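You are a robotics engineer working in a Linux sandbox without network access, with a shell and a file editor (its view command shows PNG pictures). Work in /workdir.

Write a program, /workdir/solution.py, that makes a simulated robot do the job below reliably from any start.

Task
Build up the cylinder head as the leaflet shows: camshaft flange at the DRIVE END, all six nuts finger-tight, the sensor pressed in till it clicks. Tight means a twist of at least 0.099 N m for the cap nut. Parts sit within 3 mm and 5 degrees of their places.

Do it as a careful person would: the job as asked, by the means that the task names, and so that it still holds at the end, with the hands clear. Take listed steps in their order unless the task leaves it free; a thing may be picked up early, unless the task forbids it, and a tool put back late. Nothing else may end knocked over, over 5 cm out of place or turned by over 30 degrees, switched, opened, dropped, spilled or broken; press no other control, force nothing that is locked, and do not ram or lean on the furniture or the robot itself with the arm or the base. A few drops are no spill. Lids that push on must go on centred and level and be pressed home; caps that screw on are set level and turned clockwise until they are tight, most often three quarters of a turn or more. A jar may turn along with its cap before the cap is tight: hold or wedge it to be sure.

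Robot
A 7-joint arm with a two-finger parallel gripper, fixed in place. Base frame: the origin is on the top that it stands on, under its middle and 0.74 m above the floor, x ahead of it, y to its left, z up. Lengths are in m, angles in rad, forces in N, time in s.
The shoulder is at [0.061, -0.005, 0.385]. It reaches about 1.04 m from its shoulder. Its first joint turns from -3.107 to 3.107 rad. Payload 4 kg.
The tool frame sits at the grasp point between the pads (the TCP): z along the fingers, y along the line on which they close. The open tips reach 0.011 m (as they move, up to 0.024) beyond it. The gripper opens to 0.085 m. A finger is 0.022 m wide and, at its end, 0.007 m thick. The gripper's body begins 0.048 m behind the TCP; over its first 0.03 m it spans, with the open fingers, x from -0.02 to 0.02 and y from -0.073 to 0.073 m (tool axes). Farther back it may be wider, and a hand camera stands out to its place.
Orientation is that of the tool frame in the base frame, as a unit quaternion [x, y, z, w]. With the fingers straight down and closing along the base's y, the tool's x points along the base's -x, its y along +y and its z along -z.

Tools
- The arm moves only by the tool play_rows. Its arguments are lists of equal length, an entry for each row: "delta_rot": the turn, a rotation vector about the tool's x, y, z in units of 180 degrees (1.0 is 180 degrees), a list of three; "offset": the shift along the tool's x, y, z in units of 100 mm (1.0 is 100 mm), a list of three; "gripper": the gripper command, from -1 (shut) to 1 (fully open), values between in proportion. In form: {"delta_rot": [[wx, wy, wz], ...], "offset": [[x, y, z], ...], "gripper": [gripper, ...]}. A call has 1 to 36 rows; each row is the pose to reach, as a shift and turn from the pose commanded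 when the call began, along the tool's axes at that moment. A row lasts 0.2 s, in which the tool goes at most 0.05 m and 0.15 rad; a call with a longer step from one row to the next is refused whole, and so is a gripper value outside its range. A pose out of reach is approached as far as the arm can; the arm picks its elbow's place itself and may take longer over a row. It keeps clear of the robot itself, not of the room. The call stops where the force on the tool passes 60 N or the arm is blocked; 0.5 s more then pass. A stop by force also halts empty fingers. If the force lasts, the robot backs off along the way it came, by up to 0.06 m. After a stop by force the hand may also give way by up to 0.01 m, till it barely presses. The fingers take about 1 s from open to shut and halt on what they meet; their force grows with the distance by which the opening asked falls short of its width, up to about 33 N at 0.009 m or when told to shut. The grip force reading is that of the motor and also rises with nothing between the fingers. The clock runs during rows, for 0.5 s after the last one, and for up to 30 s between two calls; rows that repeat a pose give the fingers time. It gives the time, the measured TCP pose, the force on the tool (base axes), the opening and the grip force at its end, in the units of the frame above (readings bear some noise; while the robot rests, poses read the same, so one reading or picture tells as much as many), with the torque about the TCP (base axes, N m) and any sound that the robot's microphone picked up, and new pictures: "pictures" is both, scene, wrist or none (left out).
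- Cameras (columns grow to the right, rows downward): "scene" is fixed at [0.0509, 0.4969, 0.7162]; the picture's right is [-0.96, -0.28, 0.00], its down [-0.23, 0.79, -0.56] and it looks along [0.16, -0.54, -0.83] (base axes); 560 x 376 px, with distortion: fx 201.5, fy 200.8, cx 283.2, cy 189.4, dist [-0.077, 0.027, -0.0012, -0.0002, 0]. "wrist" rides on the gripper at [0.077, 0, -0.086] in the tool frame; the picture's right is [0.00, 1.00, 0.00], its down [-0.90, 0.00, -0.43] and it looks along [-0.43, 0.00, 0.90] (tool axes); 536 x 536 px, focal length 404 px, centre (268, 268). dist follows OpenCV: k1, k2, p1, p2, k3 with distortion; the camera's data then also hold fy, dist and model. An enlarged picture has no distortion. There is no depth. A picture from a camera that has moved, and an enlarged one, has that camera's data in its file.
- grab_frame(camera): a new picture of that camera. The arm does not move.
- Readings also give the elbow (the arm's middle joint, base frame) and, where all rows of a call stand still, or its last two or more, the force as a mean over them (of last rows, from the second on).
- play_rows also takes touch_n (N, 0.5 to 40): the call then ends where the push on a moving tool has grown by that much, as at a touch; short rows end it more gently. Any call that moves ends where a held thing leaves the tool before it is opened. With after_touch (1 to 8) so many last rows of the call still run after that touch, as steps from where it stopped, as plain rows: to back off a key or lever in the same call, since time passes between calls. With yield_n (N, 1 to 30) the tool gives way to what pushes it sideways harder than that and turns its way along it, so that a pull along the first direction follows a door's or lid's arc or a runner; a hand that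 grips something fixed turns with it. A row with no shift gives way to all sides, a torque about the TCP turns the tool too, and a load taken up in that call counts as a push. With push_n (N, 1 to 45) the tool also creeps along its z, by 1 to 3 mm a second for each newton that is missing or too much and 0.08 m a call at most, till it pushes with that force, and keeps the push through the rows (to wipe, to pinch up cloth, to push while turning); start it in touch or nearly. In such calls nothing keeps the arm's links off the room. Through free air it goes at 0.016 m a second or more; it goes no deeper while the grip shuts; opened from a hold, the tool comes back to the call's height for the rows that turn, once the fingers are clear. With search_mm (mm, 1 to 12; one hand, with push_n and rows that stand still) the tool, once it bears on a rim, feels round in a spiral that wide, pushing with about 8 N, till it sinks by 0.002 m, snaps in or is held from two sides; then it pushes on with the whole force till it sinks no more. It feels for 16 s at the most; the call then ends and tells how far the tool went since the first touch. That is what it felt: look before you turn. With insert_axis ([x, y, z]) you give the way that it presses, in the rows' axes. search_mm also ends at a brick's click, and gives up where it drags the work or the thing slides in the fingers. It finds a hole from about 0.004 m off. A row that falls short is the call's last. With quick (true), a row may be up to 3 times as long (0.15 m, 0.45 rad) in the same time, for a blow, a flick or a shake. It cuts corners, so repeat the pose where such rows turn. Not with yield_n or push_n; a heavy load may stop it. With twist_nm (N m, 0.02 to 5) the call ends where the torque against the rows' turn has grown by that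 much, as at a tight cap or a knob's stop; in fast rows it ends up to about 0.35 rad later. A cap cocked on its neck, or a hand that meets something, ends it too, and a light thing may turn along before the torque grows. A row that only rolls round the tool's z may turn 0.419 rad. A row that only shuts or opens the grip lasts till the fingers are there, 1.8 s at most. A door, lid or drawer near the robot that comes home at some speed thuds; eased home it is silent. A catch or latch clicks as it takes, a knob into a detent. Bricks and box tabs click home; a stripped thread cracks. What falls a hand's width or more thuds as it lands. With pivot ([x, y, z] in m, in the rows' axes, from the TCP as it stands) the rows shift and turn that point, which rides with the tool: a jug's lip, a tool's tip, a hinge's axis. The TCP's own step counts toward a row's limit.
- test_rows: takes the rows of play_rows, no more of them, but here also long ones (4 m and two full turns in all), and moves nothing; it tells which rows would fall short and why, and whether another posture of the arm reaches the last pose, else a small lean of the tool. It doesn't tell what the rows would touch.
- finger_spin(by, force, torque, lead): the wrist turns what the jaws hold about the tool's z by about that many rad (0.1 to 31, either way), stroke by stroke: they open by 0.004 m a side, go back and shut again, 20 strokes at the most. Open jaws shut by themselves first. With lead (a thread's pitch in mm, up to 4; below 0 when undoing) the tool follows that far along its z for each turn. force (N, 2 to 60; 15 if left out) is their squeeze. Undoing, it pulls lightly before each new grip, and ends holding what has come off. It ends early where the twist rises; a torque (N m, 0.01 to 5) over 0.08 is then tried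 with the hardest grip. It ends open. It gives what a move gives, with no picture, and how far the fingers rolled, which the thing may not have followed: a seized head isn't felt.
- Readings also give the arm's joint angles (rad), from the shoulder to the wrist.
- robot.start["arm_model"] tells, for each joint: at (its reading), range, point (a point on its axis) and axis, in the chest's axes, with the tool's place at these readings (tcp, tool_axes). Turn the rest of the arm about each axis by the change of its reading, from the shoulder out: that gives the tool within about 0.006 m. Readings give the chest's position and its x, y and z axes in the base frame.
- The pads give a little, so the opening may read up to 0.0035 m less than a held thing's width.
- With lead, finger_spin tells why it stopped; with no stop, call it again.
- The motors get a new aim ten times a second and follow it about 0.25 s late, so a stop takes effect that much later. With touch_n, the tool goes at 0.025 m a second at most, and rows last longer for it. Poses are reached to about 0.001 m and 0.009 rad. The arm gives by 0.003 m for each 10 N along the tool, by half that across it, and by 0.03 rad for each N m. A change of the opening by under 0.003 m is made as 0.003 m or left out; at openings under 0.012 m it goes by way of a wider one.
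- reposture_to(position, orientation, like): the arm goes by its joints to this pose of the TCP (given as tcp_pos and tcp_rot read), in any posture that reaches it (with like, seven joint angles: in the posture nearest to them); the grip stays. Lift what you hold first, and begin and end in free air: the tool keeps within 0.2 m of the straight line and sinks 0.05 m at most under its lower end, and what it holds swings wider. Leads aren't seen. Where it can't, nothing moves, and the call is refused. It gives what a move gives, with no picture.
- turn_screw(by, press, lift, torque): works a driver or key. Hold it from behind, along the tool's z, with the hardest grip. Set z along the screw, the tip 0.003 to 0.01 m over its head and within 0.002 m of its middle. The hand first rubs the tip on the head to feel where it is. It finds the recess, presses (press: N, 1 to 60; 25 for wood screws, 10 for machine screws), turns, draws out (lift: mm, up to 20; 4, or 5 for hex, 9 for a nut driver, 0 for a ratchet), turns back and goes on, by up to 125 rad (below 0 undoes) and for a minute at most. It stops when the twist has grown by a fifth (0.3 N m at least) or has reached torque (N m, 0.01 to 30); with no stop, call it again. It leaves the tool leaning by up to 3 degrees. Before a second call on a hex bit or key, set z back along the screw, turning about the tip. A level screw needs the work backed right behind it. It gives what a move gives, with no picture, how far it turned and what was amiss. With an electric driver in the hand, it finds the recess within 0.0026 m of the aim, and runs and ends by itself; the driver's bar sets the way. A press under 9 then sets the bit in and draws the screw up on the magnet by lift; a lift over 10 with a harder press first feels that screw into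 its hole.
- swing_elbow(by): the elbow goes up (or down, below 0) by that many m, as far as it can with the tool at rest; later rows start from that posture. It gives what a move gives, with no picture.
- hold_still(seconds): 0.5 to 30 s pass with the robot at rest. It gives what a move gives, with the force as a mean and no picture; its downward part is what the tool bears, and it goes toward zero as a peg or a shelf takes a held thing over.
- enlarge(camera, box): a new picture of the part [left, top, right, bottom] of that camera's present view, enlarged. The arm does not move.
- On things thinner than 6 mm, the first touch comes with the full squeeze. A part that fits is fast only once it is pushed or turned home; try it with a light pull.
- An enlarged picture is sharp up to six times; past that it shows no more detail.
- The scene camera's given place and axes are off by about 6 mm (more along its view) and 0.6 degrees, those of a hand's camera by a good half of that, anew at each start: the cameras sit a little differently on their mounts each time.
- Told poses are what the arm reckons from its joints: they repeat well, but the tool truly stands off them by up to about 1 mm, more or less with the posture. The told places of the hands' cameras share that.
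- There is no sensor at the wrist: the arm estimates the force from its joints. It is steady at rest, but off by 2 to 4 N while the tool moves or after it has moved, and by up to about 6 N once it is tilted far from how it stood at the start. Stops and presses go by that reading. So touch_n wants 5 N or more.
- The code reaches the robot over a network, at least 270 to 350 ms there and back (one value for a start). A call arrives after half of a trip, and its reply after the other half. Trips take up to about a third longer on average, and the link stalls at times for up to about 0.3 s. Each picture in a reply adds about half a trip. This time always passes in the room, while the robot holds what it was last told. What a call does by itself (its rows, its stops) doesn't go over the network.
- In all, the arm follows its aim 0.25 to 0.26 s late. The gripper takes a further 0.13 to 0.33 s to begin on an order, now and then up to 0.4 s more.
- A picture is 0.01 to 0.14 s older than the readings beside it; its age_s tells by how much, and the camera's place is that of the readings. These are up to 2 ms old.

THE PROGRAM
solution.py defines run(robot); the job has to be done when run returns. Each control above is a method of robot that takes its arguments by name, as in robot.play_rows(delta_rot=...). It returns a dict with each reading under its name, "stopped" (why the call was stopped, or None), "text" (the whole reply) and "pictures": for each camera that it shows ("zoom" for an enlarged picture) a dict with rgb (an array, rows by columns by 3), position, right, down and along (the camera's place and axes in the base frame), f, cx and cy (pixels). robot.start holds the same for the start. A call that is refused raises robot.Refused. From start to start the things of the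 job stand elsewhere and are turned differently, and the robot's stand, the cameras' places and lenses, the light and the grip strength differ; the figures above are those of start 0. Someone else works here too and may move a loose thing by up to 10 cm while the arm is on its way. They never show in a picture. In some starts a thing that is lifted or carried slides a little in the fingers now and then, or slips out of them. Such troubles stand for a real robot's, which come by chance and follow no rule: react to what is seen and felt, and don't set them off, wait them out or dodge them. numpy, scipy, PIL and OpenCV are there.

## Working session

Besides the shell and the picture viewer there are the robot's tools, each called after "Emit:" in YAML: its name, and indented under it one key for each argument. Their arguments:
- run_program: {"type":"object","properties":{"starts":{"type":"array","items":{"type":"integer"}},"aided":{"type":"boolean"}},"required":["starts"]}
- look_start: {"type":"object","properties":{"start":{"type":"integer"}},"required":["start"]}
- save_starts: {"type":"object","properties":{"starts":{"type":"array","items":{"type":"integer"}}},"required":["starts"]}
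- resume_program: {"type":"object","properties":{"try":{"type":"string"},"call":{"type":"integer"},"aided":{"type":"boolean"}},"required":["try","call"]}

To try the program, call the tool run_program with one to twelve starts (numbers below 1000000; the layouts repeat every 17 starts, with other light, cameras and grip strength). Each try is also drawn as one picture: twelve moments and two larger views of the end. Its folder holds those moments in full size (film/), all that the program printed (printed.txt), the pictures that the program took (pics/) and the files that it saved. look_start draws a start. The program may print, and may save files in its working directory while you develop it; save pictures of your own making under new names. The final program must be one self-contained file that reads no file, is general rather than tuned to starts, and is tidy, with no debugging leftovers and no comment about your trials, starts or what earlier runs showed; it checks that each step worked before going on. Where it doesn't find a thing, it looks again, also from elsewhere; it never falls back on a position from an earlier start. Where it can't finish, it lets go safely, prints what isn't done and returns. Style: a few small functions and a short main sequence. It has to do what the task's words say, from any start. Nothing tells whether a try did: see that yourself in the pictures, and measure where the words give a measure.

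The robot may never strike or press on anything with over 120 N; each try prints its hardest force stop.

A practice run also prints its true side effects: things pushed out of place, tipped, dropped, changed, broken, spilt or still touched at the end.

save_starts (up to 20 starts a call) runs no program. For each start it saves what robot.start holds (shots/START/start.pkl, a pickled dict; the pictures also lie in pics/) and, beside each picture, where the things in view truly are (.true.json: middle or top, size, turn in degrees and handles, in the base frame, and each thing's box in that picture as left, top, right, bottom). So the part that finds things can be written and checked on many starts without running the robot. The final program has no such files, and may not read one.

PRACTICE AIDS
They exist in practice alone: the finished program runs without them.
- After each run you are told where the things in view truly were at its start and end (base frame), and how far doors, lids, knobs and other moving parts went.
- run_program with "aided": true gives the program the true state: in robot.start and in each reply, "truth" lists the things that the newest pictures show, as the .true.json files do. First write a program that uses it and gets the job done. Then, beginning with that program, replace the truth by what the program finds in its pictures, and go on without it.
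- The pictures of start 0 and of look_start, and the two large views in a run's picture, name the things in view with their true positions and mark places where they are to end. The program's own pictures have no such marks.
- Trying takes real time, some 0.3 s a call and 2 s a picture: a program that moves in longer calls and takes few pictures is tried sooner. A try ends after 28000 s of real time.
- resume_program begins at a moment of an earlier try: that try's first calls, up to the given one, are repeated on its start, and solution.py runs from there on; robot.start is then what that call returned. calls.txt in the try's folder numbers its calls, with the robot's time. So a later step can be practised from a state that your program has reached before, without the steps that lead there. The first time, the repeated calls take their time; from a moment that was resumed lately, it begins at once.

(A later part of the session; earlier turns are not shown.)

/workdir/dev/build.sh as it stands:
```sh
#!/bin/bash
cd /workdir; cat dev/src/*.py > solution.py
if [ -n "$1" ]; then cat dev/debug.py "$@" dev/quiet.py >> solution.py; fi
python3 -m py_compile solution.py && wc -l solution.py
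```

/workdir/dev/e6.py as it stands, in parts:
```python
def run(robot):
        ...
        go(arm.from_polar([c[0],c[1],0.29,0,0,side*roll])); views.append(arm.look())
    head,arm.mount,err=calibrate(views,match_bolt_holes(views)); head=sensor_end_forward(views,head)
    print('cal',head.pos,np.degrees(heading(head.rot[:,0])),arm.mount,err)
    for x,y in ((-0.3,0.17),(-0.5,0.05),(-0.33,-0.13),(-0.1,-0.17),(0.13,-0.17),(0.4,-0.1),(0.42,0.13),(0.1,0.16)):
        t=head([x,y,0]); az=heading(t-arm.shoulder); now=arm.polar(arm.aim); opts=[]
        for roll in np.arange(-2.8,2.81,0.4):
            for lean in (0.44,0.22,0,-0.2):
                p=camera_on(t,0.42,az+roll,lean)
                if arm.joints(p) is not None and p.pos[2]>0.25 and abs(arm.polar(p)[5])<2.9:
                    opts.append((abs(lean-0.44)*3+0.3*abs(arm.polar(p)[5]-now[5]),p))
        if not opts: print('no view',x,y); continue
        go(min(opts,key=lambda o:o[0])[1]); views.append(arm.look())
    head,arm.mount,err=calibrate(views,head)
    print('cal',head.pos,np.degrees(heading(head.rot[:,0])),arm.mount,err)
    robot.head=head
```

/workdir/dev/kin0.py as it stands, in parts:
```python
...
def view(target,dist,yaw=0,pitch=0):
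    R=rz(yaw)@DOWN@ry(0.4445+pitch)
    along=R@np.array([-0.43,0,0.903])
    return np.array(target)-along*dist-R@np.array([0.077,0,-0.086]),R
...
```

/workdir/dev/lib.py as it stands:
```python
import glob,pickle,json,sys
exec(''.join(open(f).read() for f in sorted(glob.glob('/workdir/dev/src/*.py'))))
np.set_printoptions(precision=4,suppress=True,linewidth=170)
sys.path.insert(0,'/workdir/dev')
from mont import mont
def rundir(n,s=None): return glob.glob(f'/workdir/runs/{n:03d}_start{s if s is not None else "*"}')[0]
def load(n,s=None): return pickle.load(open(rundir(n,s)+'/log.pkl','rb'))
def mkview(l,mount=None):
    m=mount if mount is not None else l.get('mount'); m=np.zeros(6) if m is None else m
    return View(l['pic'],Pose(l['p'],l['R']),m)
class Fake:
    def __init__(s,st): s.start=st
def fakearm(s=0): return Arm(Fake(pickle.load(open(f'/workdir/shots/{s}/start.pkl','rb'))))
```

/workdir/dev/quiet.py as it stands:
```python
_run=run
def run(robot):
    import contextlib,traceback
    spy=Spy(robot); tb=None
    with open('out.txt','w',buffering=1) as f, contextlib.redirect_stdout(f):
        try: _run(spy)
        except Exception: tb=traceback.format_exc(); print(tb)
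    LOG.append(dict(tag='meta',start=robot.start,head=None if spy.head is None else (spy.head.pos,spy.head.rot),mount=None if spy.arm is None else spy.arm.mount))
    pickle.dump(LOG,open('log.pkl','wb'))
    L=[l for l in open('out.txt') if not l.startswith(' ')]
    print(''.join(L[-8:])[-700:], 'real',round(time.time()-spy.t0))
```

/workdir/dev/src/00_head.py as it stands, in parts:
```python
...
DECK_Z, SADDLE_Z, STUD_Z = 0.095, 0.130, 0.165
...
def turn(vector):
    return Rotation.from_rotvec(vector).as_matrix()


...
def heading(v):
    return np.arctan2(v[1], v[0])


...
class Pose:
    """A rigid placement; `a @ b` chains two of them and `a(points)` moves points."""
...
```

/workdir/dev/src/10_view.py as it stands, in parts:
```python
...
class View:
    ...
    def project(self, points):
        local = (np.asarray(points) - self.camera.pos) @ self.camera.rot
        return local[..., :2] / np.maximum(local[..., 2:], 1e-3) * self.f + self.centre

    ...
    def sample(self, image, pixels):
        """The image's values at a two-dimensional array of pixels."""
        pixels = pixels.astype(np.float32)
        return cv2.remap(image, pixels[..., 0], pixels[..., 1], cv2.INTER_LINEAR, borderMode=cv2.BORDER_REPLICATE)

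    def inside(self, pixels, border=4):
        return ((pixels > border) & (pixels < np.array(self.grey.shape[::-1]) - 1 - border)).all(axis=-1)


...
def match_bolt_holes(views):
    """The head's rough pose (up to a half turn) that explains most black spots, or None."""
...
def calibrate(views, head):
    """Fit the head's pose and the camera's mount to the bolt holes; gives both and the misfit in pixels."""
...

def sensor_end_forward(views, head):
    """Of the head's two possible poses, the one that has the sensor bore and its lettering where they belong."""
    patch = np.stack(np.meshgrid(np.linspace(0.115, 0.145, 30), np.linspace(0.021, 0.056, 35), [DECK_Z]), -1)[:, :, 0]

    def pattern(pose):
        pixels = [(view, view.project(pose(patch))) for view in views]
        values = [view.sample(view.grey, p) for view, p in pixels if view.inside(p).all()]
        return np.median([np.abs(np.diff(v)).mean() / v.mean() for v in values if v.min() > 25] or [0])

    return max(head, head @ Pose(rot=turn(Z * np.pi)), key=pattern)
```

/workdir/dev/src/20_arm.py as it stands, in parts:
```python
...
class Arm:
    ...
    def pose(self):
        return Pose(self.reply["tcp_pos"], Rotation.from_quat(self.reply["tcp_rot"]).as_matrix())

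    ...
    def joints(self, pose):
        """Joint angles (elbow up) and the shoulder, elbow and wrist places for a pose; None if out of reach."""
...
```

View /workdir/dev/a.png

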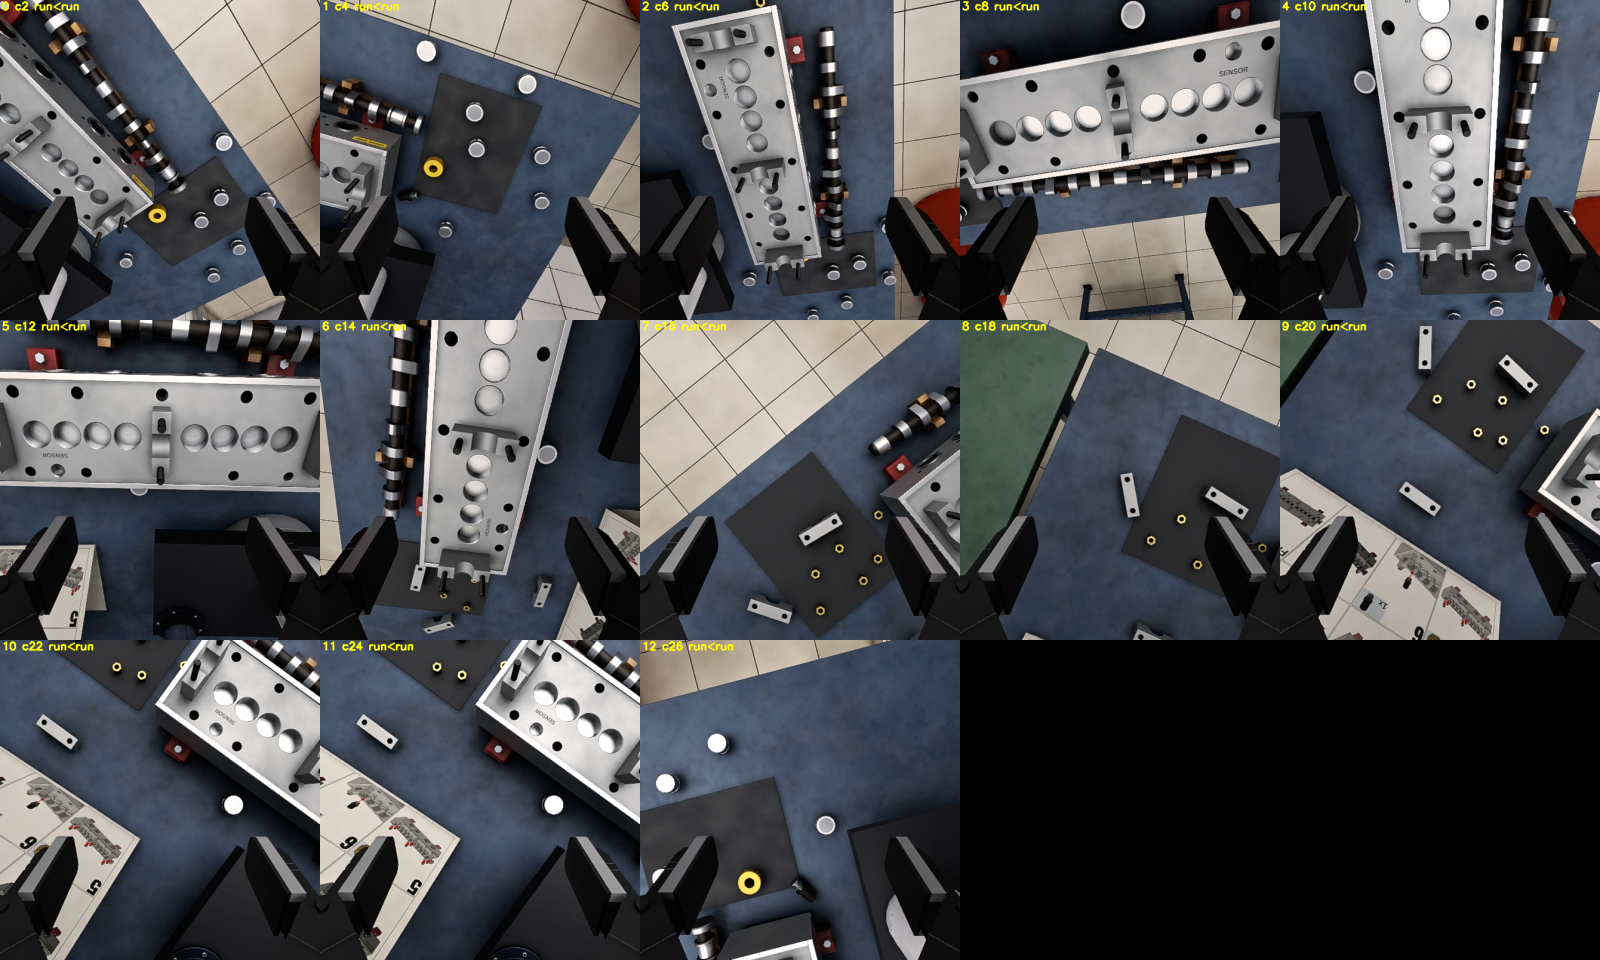

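```bash
cd /workdir
python3 - <<'E'
import re
s=open('/workdir/dev/src/10_view.py').read()
i=s.index('def sensor_end_forward')
s=s[:i]+'''def sensor_end_forward(views, head):
    """Of the head's two possible poses, the one that has the word SENSOR where it belongs."""
    patch = np.stack(np.meshgrid(np.linspace(0.115, 0.145, 40), np.linspace(0.024, 0.028, 5), [DECK_Z]), -1)[:, :, 0]

    def lettering(pose):
        pixels = [(view, view.project(pose(patch))) for view in views]
        values = [view.sample(view.grey, p) for view, p in pixels if view.inside(p).all()]
        return np.median([np.median(np.abs(np.diff(v))) / v.mean() for v in values if v.mean() > 60] or [0])

    return max(head, head @ Pose(rot=turn(Z * np.pi)), key=lettering)


'''
open('/workdir/dev/src/10_view.py','w').write(s)
s=open('/workdir/dev/e6.py').read()
s=s.replace("if arm.joints(p) is not None and","if arm.joints(p) is not None and arm.joints(p)[0][0]<1.45 and")
open('/workdir/dev/e6.py','w').write(s)
E
cat > dev/t.py <<'E'
exec(open('dev/lib.py').read())
for n,k in ((10,7),(5,11)):
    L=load(n); V=[mkview(l) for l in L[:k]]
    h,m,e=calibrate(V,match_bolt_holes(V)); h=sensor_end_forward(V,h); print(h.pos,heading(h.rot[:,0]),m,e)
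E
python3 dev/t.py; dev/build.sh dev/e6.py
```

```text
[ 0.2751  0.2102 -0.    ] 1.570564304011706 [-0.0006  0.0011 -0.0007  0.0017 -0.0026 -0.0028] 0.06226059300001907
[ 0.3258  0.2603 -0.0001] 1.5727901316501516 [-0.0001 -0.0004  0.0082  0.0036 -0.0014 -0.0025] 0.15527218589745928
381 solution.py
```

```bash
cd /workdir && ls dev dev/src runs && cat dev/build.sh
```

```text
dev:
a.png
base0.py
build.sh
d5.npy
debug.py
e1.py
e2.py
e3.py
e4.py
e5.py
e6.py
geo.py
kin0.py
lib.py
mont.py
quiet.py
sheet.py
sheet0.png
sheet1.png
show.py
src
t.py

dev/src:
00_head.py
10_view.py
20_arm.py

runs:
002_start1
003_start6
004_start6
005_start6
006_start12
006_start16
006_start6
007_start12
007_start16
008_start16
009_start0
009_start1
009_start2
009_start3
009_start4
009_start5
009_start6
009_start7
009_start8
010_start1
#!/bin/bash
cd /workdir; cat dev/src/*.py > solution.py
if [ -n "$1" ]; then cat dev/debug.py "$@" dev/quiet.py >> solution.py; fi
python3 -m py_compile solution.py && wc -l solution.py
```

```bash
cd /workdir && cat dev/src/00_head.py dev/src/10_view.py dev/src/20_arm.py
```

```text
"""Build up the cylinder head: tappets, camshaft, bearing caps, nuts, sensor."""
import itertools

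import cv2
import numpy as np
from scipy.optimize import least_squares
from scipy.spatial.transform import Rotation

# The head's frame: x runs from the drive end to the sensor end, z = 0 is the bench.
DECK_Z, SADDLE_Z, STUD_Z = 0.095, 0.130, 0.165
BOLT_HOLES = np.array([[x, y, DECK_Z] for x in (-0.165, -0.094, 0, 0.094, 0.165) for y in (-0.048, 0.048)])
BORES_X = (-0.148, -0.112, -0.076, -0.040, 0.040, 0.076, 0.112, 0.148)
SADDLES_X = (0.0, -0.188, 0.188)
STUD_Y = 0.026
SENSOR_BORE = (0.130, 0.046)

UPPER_ARM, FOREARM, HAND_LENGTH = 0.4208, 0.3143, 0.3095
CAMERA_AT = np.array([0.077, 0.0, -0.086])
CAMERA_PITCH = 0.4445
TRANSIT_Z = 0.245
X, Y, Z = np.eye(3)


class Failed(Exception):
    """A step could not be done."""


# ---------------------------------------------------------------- geometry

def turn(vector):
    return Rotation.from_rotvec(vector).as_matrix()


def turn_vector(rot):
    return Rotation.from_matrix(rot).as_rotvec()


def wrap(angle):
    return (angle + np.pi) % (2 * np.pi) - np.pi


def unit(v):
    return v / np.linalg.norm(v, axis=-1, keepdims=True)


def heading(v):
    return np.arctan2(v[1], v[0])


def level(angle):
    return np.array([np.cos(angle), np.sin(angle), 0.0])


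class Pose:
    """A rigid placement; `a @ b` chains two of them and `a(points)` moves points."""

    def __init__(self, pos=(0, 0, 0), rot=np.eye(3)):
        self.pos, self.rot = np.array(pos, float), np.array(rot, float)

    def __call__(self, points):
        return np.asarray(points) @ self.rot.T + self.pos

    def __matmul__(self, other):
        return Pose(self(other.pos), self.rot @ other.rot)

    def inverse(self):
        return Pose(-self.pos @ self.rot, self.rot.T)

    def shifted(self, shift):
        return Pose(self.pos + shift, self.rot)

    def at_height(self, z):
        return Pose([*self.pos[:2], z], self.rot)

    def nudged(self, step):
        """Shifted by step[:3] and turned by step[3:], both in the outer frame."""
        return Pose(self.pos + step[:3], turn(step[3:]) @ self.rot)


def pointing_down(yaw, lean=0.0):
    """Tool axes with the camera towards `yaw`; a positive lean swings the fingers that way too."""
    return turn(Z * yaw) @ np.diag([1.0, -1.0, -1.0]) @ turn(Y * lean)


# ---------------------------------------------------------------- pictures

class View:
    """A picture of the hand camera; `mount` corrects the camera's told place and axes."""

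    def __init__(self, picture, tool, mount):
        self.rgb = picture["rgb"].astype(np.float32)
        self.grey = self.rgb.mean(axis=2)
        axes = np.array([picture[k] for k in ("right", "down", "along")]).T
        self.told = Pose(picture["position"], Rotation.from_matrix(axes).as_matrix())
        self.f, self.centre = picture["f"], np.array([picture["cx"], picture["cy"]]) - 0.5
        self.tool = tool
        self.correct(mount)

    def correct(self, mount):
        self.camera = self.told @ Pose().nudged(mount)

    def project(self, points):
        local = (np.asarray(points) - self.camera.pos) @ self.camera.rot
        return local[..., :2] / np.maximum(local[..., 2:], 1e-3) * self.f + self.centre

    def on_plane(self, pixels, z):
        flat = (np.asarray(pixels) - self.centre) / self.f
        rays = np.concatenate([flat, np.ones_like(flat[..., :1])], axis=-1) @ self.camera.rot.T
        return self.camera.pos + rays * (z - self.camera.pos[2]) / np.minimum(rays[..., 2:], -1e-3)

    def sample(self, image, pixels):
        """The image's values at a two-dimensional array of pixels."""
        pixels = pixels.astype(np.float32)
        return cv2.remap(image, pixels[..., 0], pixels[..., 1], cv2.INTER_LINEAR, borderMode=cv2.BORDER_REPLICATE)

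    def inside(self, pixels, border=4):
        return ((pixels > border) & (pixels < np.array(self.grey.shape[::-1]) - 1 - border)).all(axis=-1)


def grown(mask, pixels):
    return cv2.dilate(mask.astype(np.uint8), cv2.getStructuringElement(cv2.MORPH_ELLIPSE, (2 * pixels + 1,) * 2)) > 0


def bolt_hole_pixels(view):
    """Middles of the round black spots that have the size of a bolt hole and bright metal all round."""
    grey = cv2.GaussianBlur(view.grey, (0, 0), 0.7)
    bright = cv2.morphologyEx(grey, cv2.MORPH_CLOSE, np.ones((41, 41)))
    count, labels, stats, middles = cv2.connectedComponentsWithStats((grey < 0.4 * bright).astype(np.uint8))
    found = []
    for i in range(1, count):
        x, y, w, h, area = stats[i]
        if not 40 < area < 2500 or not view.inside(np.array([[x, y], [x + w, y + h]]), 6).all():
            continue
        window = np.s_[y - 6:y + h + 6, x - 6:x + w + 6]
        spot = labels[window] == i
        outline = view.on_plane(np.argwhere(spot & grown(~spot, 1))[:, ::-1] + [x - 6, y - 6], DECK_Z)
        radii = np.linalg.norm(outline - view.on_plane(middles[i], DECK_Z), axis=1)
        around = grey[window][grown(spot, 4) & ~grown(spot, 2)]
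        metal = np.median(around)
        if 0.005 < radii.mean() < 0.0075 and radii.std() < 0.0006 and metal > 70 and around.min() > 0.6 * metal:
            weight = np.clip((0.8 * metal - grey[window]) / (0.5 * metal), 0, 1) * grown(spot, 2)
            rows, columns = np.mgrid[window]
            found.append([np.average(columns, weights=weight), np.average(rows, weights=weight)])
    return np.array(found).reshape(-1, 2)


def match_bolt_holes(views):
    """The head's rough pose (up to a half turn) that explains most black spots, or None."""
    spots = np.vstack([view.on_plane(bolt_hole_pixels(view), DECK_Z) for view in views])
    best, best_score = None, 5.0
    for a, b in itertools.combinations(spots, 2):
        for p, q in itertools.permutations(BOLT_HOLES, 2):
            if abs(np.linalg.norm(a - b) - np.linalg.norm(p - q)) > 0.006 or p[1] > 0:
                continue
            rot = turn(Z * (heading(a - b) - heading(p - q)))
            head = Pose((a + b) / 2 - rot @ (p + q) / 2, rot)
            gaps = np.linalg.norm(head(BOLT_HOLES)[:, None] - spots, axis=2).min(axis=1)
            score = np.clip(1 - (gaps / 0.012) ** 2, 0, 1).sum()
            if score > best_score:
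                best, best_score = head, score
    return best


def calibrate(views, head):
    """Fit the head's pose and the camera's mount to the bolt holes; gives both and the misfit in pixels."""
    matches = []
    for view in views:
        pixels = bolt_hole_pixels(view)
        gaps = np.linalg.norm(view.on_plane(pixels, DECK_Z)[:, None] - head(BOLT_HOLES), axis=2)
        near = gaps.min(axis=1) < 0.015
        matches.append((view, pixels[near], BOLT_HOLES[gaps.argmin(axis=1)[near]]))

    def moved(x):
        return head.nudged(np.r_[x[6:9], 0, 0, x[9]])

    def misfit(x):
        for view in views:
            view.correct(x[:6])
        errors = [(view.project(moved(x)(holes)) - pixels).ravel() for view, pixels, holes in matches]
        return np.concatenate(errors + [x[:6] / 0.03, [moved(x).pos[2] / 0.0005]])

    fit = least_squares(misfit, np.zeros(10), x_scale=0.001, loss="soft_l1", f_scale=0.5)
    return moved(fit.x), fit.x[:6], np.median(np.abs(misfit(fit.x)))


def sensor_end_forward(views, head):
    """Of the head's two possible poses, the one that has the word SENSOR where it belongs."""
    patch = np.stack(np.meshgrid(np.linspace(0.115, 0.145, 40), np.linspace(0.024, 0.028, 5), [DECK_Z]), -1)[:, :, 0]

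    def lettering(pose):
        pixels = [(view, view.project(pose(patch))) for view in views]
        values = [view.sample(view.grey, p) for view, p in pixels if view.inside(p).all()]
        return np.median([np.median(np.abs(np.diff(v))) / v.mean() for v in values if v.mean() > 60] or [0])

    return max(head, head @ Pose(rot=turn(Z * np.pi)), key=lettering)


# ---------------------------------------------------------------- the arm

def tip_reach(width):
    """How far the fingertips stand beyond the TCP at this opening."""
    return np.sqrt(0.0571 ** 2 - (width / 2 - 0.0049) ** 2) - 0.0324


class Arm:
    """Absolute moves and pictures on top of the robot's controls."""

    def __init__(self, robot):
        self.robot, self.reply = robot, robot.start
        self.shoulder = np.array(robot.start["chest position"]) + [*robot.start["arm_model"]["point"][0][:2], 0]
        self.aim, self.opening, self.mount = self.pose, 0.085, np.zeros(6)

    @property
    def pose(self):
        return Pose(self.reply["tcp_pos"], Rotation.from_quat(self.reply["tcp_rot"]).as_matrix())

    @property
    def width(self):
        return self.reply["width"]

    def call(self, control, **arguments):
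        """Run a control that moves the arm by itself."""
        self.reply = getattr(self.robot, control)(**arguments)
        self.aim = self.pose
        return self.reply

    def look(self, box=None):
        """A picture of the hand camera, or the enlarged `box` of it."""
        if box is None:
            picture = self.robot.grab_frame(camera="wrist")["pictures"]["wrist"]
        else:
            picture = self.robot.enlarge(camera="wrist", box=[int(b) for b in box])["pictures"]["zoom"]
        return View(picture, self.pose, self.mount)

    def joints(self, pose):
        """Joint angles (elbow up) and the shoulder, elbow and wrist places for a pose; None if out of reach."""
        reach = pose.pos - HAND_LENGTH * pose.rot[:, 2] - self.shoulder
        span = np.linalg.norm(reach)
        if not 0.252 < span < 0.722 or np.hypot(*reach[:2]) < 0.1:
            return None
        q1 = heading(reach)
        q4 = np.arccos((span ** 2 - UPPER_ARM ** 2 - FOREARM ** 2) / (2 * UPPER_ARM * FOREARM))
        q2 = np.arccos(reach[2] / span) - np.arctan2(FOREARM * np.sin(q4), UPPER_ARM + FOREARM * np.cos(q4))
        rest = (turn(Z * q1) @ turn(Y * (q2 + q4))).T @ pose.rot @ np.diag([-1.0, -1.0, 1.0])
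        q5 = -heading(rest[:, 2])
        q6 = np.arccos(np.clip(rest[2, 2], -1, 1))
        q7 = wrap(-heading(rest[:2, 0] + [rest[1, 1], -rest[0, 1]]) - q5)
        elbow = self.shoulder + UPPER_ARM * (np.sin(q2) * level(q1) + np.cos(q2) * Z)
        if q6 > 1.95:
            return None
        return np.array([q1, q2, 0, q4, q5, q6, q7]), np.array([self.shoulder, elbow, self.shoulder + reach])

    def polar(self, pose):
        """A pose as bearing, radius and height of the TCP, tilt (two numbers) and roll; roll 0 has the camera outward."""
        out = pose.pos - self.shoulder
        rot = turn(-Z * heading(out)) @ pose.rot
        hinge = np.cross(-Z, rot[:, 2])
        tilt = hinge * np.arccos(np.clip(-rot[2, 2], -1, 1)) / max(np.linalg.norm(hinge), 1e-9)
        return np.r_[heading(out), np.hypot(*out[:2]), pose.pos[2], tilt[:2], heading((turn(-tilt) @ rot)[:, 0])]

    def from_polar(self, c):
        rot = turn(Z * c[0]) @ turn([c[3], c[4], 0]) @ pointing_down(c[5])
        return Pose(self.shoulder + c[1] * level(c[0]), rot).at_height(c[2])

    def arc(self, start, end):
        """Rows from one pose to another, round the robot and never through the wrist's stop."""
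        a, b = self.polar(start), self.polar(end)
        for count in itertools.count(1):
            rows = [self.from_polar(a + (b - a) * i / count) for i in range(count + 1)]
            if all(row_length(p, q) < 1 for p, q in zip(rows, rows[1:])):
                return rows[1:]

    def play(self, rows, **options):
        """Pass through these poses; gives the reason for a stop, or None."""
        for i in range(0, len(rows), 36):
            steps = [self.aim.inverse() @ row for row in rows[i:i + 36]]
            self.reply = self.robot.play_rows(
                delta_rot=[(turn_vector(s.rot) / np.pi).tolist() for s in steps],
                offset=[(s.pos * 10).tolist() for s in steps],
                gripper=[float(np.clip(self.opening / 0.0425 - 1, -1, 1))] * len(steps), **options)
            astray = self.reply["stopped"] or "short by" in self.reply["text"]
            self.aim = self.pose if astray or "push_n" in options else rows[i:i + 36][-1]
            if astray:
                return self.reply["stopped"] or "out of reach"
        return None

    def grip(self, opening):
        self.opening = opening
        return self.play([self.aim])


def row_length(a, b, step=0.047):
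    """The way from one pose to another, in longest rows."""
    return max(np.linalg.norm(b.pos - a.pos) / step, np.linalg.norm(turn_vector(a.rot.T @ b.rot)) / 0.142)


def straight(start, end, step=0.04):
    """Rows along the straight line between two poses."""
    count = max(1, int(np.ceil(row_length(start, end, step))))
    change = np.r_[end.pos - start.pos, turn_vector(end.rot @ start.rot.T)]
    return [start.nudged(change * i / count) for i in range(1, count + 1)]


def camera_on(target, distance, yaw, lean):
    """The tool pose that has `target` in the middle of the hand camera's picture."""
    rot = pointing_down(yaw, lean)
    return Pose(target - distance * rot @ turn(-Y * CAMERA_PITCH) @ Z - rot @ CAMERA_AT, rot)
```

```bash
cd /workdir && cat dev/e6.py dev/debug.py dev/quiet.py dev/lib.py dev/show.py dev/geo.py
```

```text
def run(robot):
    arm=Arm(robot); robot.arm=arm
    views=[]; head=None
    def go(p):
        arm.play(arm.arc(arm.aim,p)+[p])
    az0=arm.polar(arm.pose)[0]
    side=1 if arm.reply['joint angles'][6]>0 else -1
    c=arm.polar(arm.pose); print('polar',c,arm.reply['joint angles'])
    for az in (0.3,-0.3,0.8,-0.8):
        go(arm.from_polar([az,0.42,0.36,0,0,side*0.6])); views.append(arm.look())
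        head=match_bolt_holes(views)
        if head: break
    print('rough',head.pos,heading(head.rot[:,0]))
    c=arm.polar(Pose(head.pos,pointing_down(0)))
    for roll in (2.2,0.75,-0.75,-2.2):
        go(arm.from_polar([c[0],c[1],0.29,0,0,side*roll])); views.append(arm.look())
    head,arm.mount,err=calibrate(views,match_bolt_holes(views)); head=sensor_end_forward(views,head)
    print('cal',head.pos,np.degrees(heading(head.rot[:,0])),arm.mount,err)
    for x,y in ((-0.3,0.17),(-0.5,0.05),(-0.33,-0.13),(-0.1,-0.17),(0.13,-0.17),(0.4,-0.1),(0.42,0.13),(0.1,0.16)):
        t=head([x,y,0]); az=heading(t-arm.shoulder); now=arm.polar(arm.aim); opts=[]
        for roll in np.arange(-2.8,2.81,0.4):
            for lean in (0.44,0.22,0,-0.2):
                p=camera_on(t,0.42,az+roll,lean)
                if arm.joints(p) is not None and arm.joints(p)[0][0]<1.45 and p.pos[2]>0.25 and abs(arm.polar(p)[5])<2.9:
                    opts.append((abs(lean-0.44)*3+0.3*abs(arm.polar(p)[5]-now[5]),p))
        if not opts: print('no view',x,y); continue
        go(min(opts,key=lambda o:o[0])[1]); views.append(arm.look())
    head,arm.mount,err=calibrate(views,head)
    print('cal',head.pos,np.degrees(heading(head.rot[:,0])),arm.mount,err)
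    robot.head=head

# ---- development only
import pickle, time
LOG=[]
np.set_printoptions(precision=4,suppress=True,linewidth=170)
class Spy:
    def __init__(s,robot): s.r=robot; s.start=robot.start; s.Refused=robot.Refused; s.last=robot.start; s.n=0; s.tag=''; s.t0=time.time(); s.arm=None; s.head=None
    def __getattr__(s,name):
        def f(**kw):
            s.n+=1
            r=getattr(s.r,name)(**kw)
            if name in('grab_frame','enlarge'):
                import sys
                fr=sys._getframe(2); tag=fr.f_code.co_name+'<'+fr.f_back.f_code.co_name
                pic=list(r['pictures'].values())[0]
                LOG.append(dict(tag=f'c{s.n} '+s.tag+tag,pic=pic,p=np.array(s.last['tcp_pos']),R=Rotation.from_quat(s.last['tcp_rot']).as_matrix(),width=s.last['width'],truth=r.get('truth'),mount=None if s.arm is None else s.arm.mount.copy(),call=s.n))
                print(f'  [{s.n}] pic {len(LOG)-1} {tag}')
            elif name!='test_rows':
                s.last=r
                known=('clock','tcp_','wrist_','width','grip_force','joint angles','elbow','joints allow','chest')
                extra=[l for l in r['text'].split('\n') if not l.startswith(known)]
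                o={k:v for k,v in kw.items() if k not in('delta_rot','offset','gripper','position','orientation','like')}
                e=''
                if name=='play_rows': o['n']=len(kw['gripper'])
                h=getattr(s,'head',None)
                if h is not None: e='H'+str((h.inverse()(r['tcp_pos'])*1000).round(1).tolist())
                print(f"  [{s.n}] {name} {o} t{r['clock']} p{r['tcp_pos']} {e} F{r['wrist_force']} w{r['width']} g{r['grip_force']} j3={r['joint angles'][2]:.1f} j7={r['joint angles'][6]:.1f}",' | '.join(extra))
            return r
        return f
def save(**kw):
    LOG.append(dict(tag='meta',**kw)); pickle.dump(LOG,open('log.pkl','wb'))
_run=run
def run(robot):
    import contextlib,traceback
    spy=Spy(robot); tb=None
    with open('out.txt','w',buffering=1) as f, contextlib.redirect_stdout(f):
        try: _run(spy)
        except Exception: tb=traceback.format_exc(); print(tb)
    LOG.append(dict(tag='meta',start=robot.start,head=None if spy.head is None else (spy.head.pos,spy.head.rot),mount=None if spy.arm is None else spy.arm.mount))
    pickle.dump(LOG,open('log.pkl','wb'))
    L=[l for l in open('out.txt') if not l.startswith(' ')]
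    print(''.join(L[-8:])[-700:], 'real',round(time.time()-spy.t0))
import glob,pickle,json,sys
exec(''.join(open(f).read() for f in sorted(glob.glob('/workdir/dev/src/*.py'))))
np.set_printoptions(precision=4,suppress=True,linewidth=170)
sys.path.insert(0,'/workdir/dev')
from mont import mont
def rundir(n,s=None): return glob.glob(f'/workdir/runs/{n:03d}_start{s if s is not None else "*"}')[0]
def load(n,s=None): return pickle.load(open(rundir(n,s)+'/log.pkl','rb'))
def mkview(l,mount=None):
    m=mount if mount is not None else l.get('mount'); m=np.zeros(6) if m is None else m
    return View(l['pic'],Pose(l['p'],l['R']),m)
class Fake:
    def __init__(s,st): s.start=st
def fakearm(s=0): return Arm(Fake(pickle.load(open(f'/workdir/shots/{s}/start.pkl','rb'))))
import sys,pickle,glob,cv2,numpy as np
sys.path.insert(0,'/workdir/dev')
from mont import mont
run=glob.glob(f'/workdir/runs/{int(sys.argv[1]):03d}_*')[0]
L=pickle.load(open(run+'/log.pkl','rb'))
if len(sys.argv)==2: print([(i,l['tag']) for i,l in enumerate(L)]); sys.exit()
ims=[]
for a in sys.argv[4:]:
    for n in range(int(a.split('-')[0]),int(a.split('-')[-1])+1):
        im=L[n]['pic']['rgb'][...,::-1].copy(); cv2.putText(im,f"{n} {L[n]['tag']}",(3,16),0,0.6,(0,255,255),2); ims.append(im)
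mont(ims,'/workdir/dev/a.png',int(sys.argv[2]),int(sys.argv[3]) or None)
import numpy as np,cv2,pickle,glob
from scipy.spatial.transform import Rotation as Rot
from scipy.optimize import least_squares
np.set_printoptions(precision=4,suppress=True,linewidth=160)
def load(n): return pickle.load(open(glob.glob(f'/workdir/runs/{n:03d}_*')[0]+'/log.pkl','rb'))
def cam(pic,d=np.zeros(6)):
    R=np.array([pic['right'],pic['down'],pic['along']]).T
    u,_,v=np.linalg.svd(R); R=u@v
    return np.array(pic['position'])+R@d[:3],R@Rot.from_rotvec(d[3:6]).as_matrix()
def proj(pic,P,d=np.zeros(6)):
    c,R=cam(pic,d); q=(np.asarray(P)-c)@R
    return q[...,:2]/q[...,2:]*pic['f']+[pic['cx']-0.5,pic['cy']-0.5]
def ray(pic,uv,d=np.zeros(6)):
    c,R=cam(pic,d); uv=np.asarray(uv,float)
    x=(uv-[pic['cx']-0.5,pic['cy']-0.5])/pic['f']
    return c,np.concatenate([x,np.ones(x.shape[:-1]+(1,))],-1)@R.T
def back(pic,uv,z,d=np.zeros(6)):
    c,r=ray(pic,uv,d); return c+r*((z-c[2])/r[...,2:])
def tri(obs,d=np.zeros(6)):
    A=0;b=0
    for pic,uv in obs:
        c,r=ray(pic,uv,d); r/=np.linalg.norm(r); M=np.eye(3)-np.outer(r,r); A=A+M;b=b+M@c
    return np.linalg.solve(A,b)
def blobs(rgb):
    g=rgb.astype(np.float32).mean(2); m=(g<45).astype(np.uint8)
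    n,lab,st,ce=cv2.connectedComponentsWithStats(m); out=[]
    for i in range(1,n):
        x,y,w,h,a=st[i]
        if a<60 or a>2500 or a<0.68*w*h or max(w,h)>1.5*min(w,h) or x<5 or y<5 or x+w>531 or y+h>531: continue
        sl=np.s_[y-5:y+h+5,x-5:x+w+5]; mm=(lab[sl]==i).astype(np.uint8)
        ring=cv2.dilate(mm,np.ones((9,9)))-cv2.dilate(mm,np.ones((5,5)))
        v=g[sl][ring>0]
        if v.min()<0.6*np.median(v) or np.median(v)<90: continue
        bg=np.median(v); wt=np.clip((0.8*bg-g[sl])/(0.5*bg),0,1)*cv2.dilate(mm,np.ones((5,5)))
        yy,xx=np.mgrid[sl]; out.append([(wt*xx).sum()/wt.sum(),(wt*yy).sum()/wt.sum(),np.sqrt(wt.sum()/np.pi)])
    return np.array(out).reshape(-1,3)
def ortho(pic,O,X,Y,ur,vr,res,d=np.zeros(6),grid=0.01):
    u=np.arange(ur[0],ur[1],res); v=np.arange(vr[1],vr[0],-res)
    P=np.array(O)+u[None,:,None]*np.array(X)+v[:,None,None]*np.array(Y)
    m=proj(pic,P,d).astype(np.float32)
    im=cv2.remap(pic['rgb'],m[...,0],m[...,1],cv2.INTER_CUBIC)[...,::-1].copy()
    if grid:
        im=(255*(im/255.)**0.7).astype(np.uint8); o=im.copy()
        for g in np.arange(np.ceil(ur[0]/grid),ur[1]/grid):
            x=int(round((g*grid-ur[0])/res)); cv2.line(o,(x,0),(x,9999),(0,255,0),1); cv2.putText(im,str(int(round(g*grid*1000))),(x+1,10),0,0.36,(0,0,255),1)
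        for g in np.arange(np.ceil(vr[0]/grid),vr[1]/grid):
            y=int(round((vr[1]-g*grid)/res)); cv2.line(o,(0,y),(9999,y),(0,255,0),1); cv2.putText(im,str(int(round(g*grid*1000))),(1,y-1),0,0.36,(0,0,255),1)
        im=cv2.addWeighted(im,0.75,o,0.25,0)
    return im
```

Emit:
run_program:
  starts: [0]
  aided: true

```text
start 0: the program ran to its end; ended at 45 s after 26 calls; force stops 0; side effects: none; picture: runs/011_start0/film.png
truly, at the start (base frame, m): bucket tappet middle [0.505, -0.169, 0.016], turned -159.0 degrees; bucket tappet middle [0.389, -0.349, 0.013], turned -80.0 degrees; bucket tappet middle [0.433, -0.189, 0.016], turned -93.0 degrees; bucket tappet middle [0.312, -0.278, 0.016], turned -126.0 degrees; bucket tappet middle [0.276, -0.183, 0.016], turned 174.0 degrees; bucket tappet middle [0.54, -0.277, 0.013], turned 99.0 degrees; bucket tappet middle [0.366, -0.203, 0.016], turned 55.0 degrees; bucket tappet middle [0.452, -0.247, 0.016], turned 88.0 degrees; camshaft middle [0.487, 0.122, 0.034], turned 86.0 degrees; bearing cap middle [0.505, 0.463, 0.014], turned -74.0 degrees; bearing cap middle [0.279, 0.572, 0.014], turned -102.0 degrees; bearing cap middle [0.464, 0.544, 0.014], turned 39.0 degrees; cap nut middle [0.306, 0.519, 0.009], turned 104.0 degrees; cap nut middle [0.295, 0.638, 0.006], turned -93.0 degrees; cap nut middle [0.487, 0.653, 0.006], turned -98.0 degrees; cap nut middle [0.348, 0.691, 0.006], turned -27.0 degrees
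truly, at the end (base frame, m): bucket tappet middle [0.312, -0.278, 0.016], turned -126.0 degrees; camshaft middle [0.487, 0.122, 0.034], turned 86.0 degrees; bearing cap middle [0.505, 0.463, 0.014], turned -74.0 degrees; bearing cap middle [0.279, 0.572, 0.014], turned -102.0 degrees; bearing cap middle [0.464, 0.544, 0.014], turned 39.0 degrees; cap nut middle [0.317, 0.483, 0.009], turned -24.0 degrees; cap nut middle [0.306, 0.519, 0.009], turned 104.0 degrees; cap nut middle [0.295, 0.638, 0.006], turned -93.0 degrees; cap nut middle [0.487, 0.653, 0.006], turned -98.0 degrees; cap nut middle [0.348, 0.691, 0.006], turned -27.0 degrees; cylinder head leaflet middle [0.031, 0.478, 0.133], turned 82.0 degrees; camshaft rest middle [0.488, 0.132, 0.019], turned 86.0 degrees
polar [-0.2638  0.4648  0.3407  0.     -0.     -2.8778] [0.237, 0.496, 0.78, 1.55, -0.36, 1.244, -2.543]
rough [0.3205 0.156  0.    ] -1.563522048627835
cal [ 0.3245  0.1603 -0.    ] 90.08041624390835 [-0.003   0.0004 -0.0043  0.0069 -0.0054  0.0037] 0.13609555737770052
cal [0.3245 0.1603 0.    ] 90.01831792622768 [-0.0033  0.0003 -0.0043  0.0064 -0.0046  0.005 ] 0.11109469954465298
 real 29
```

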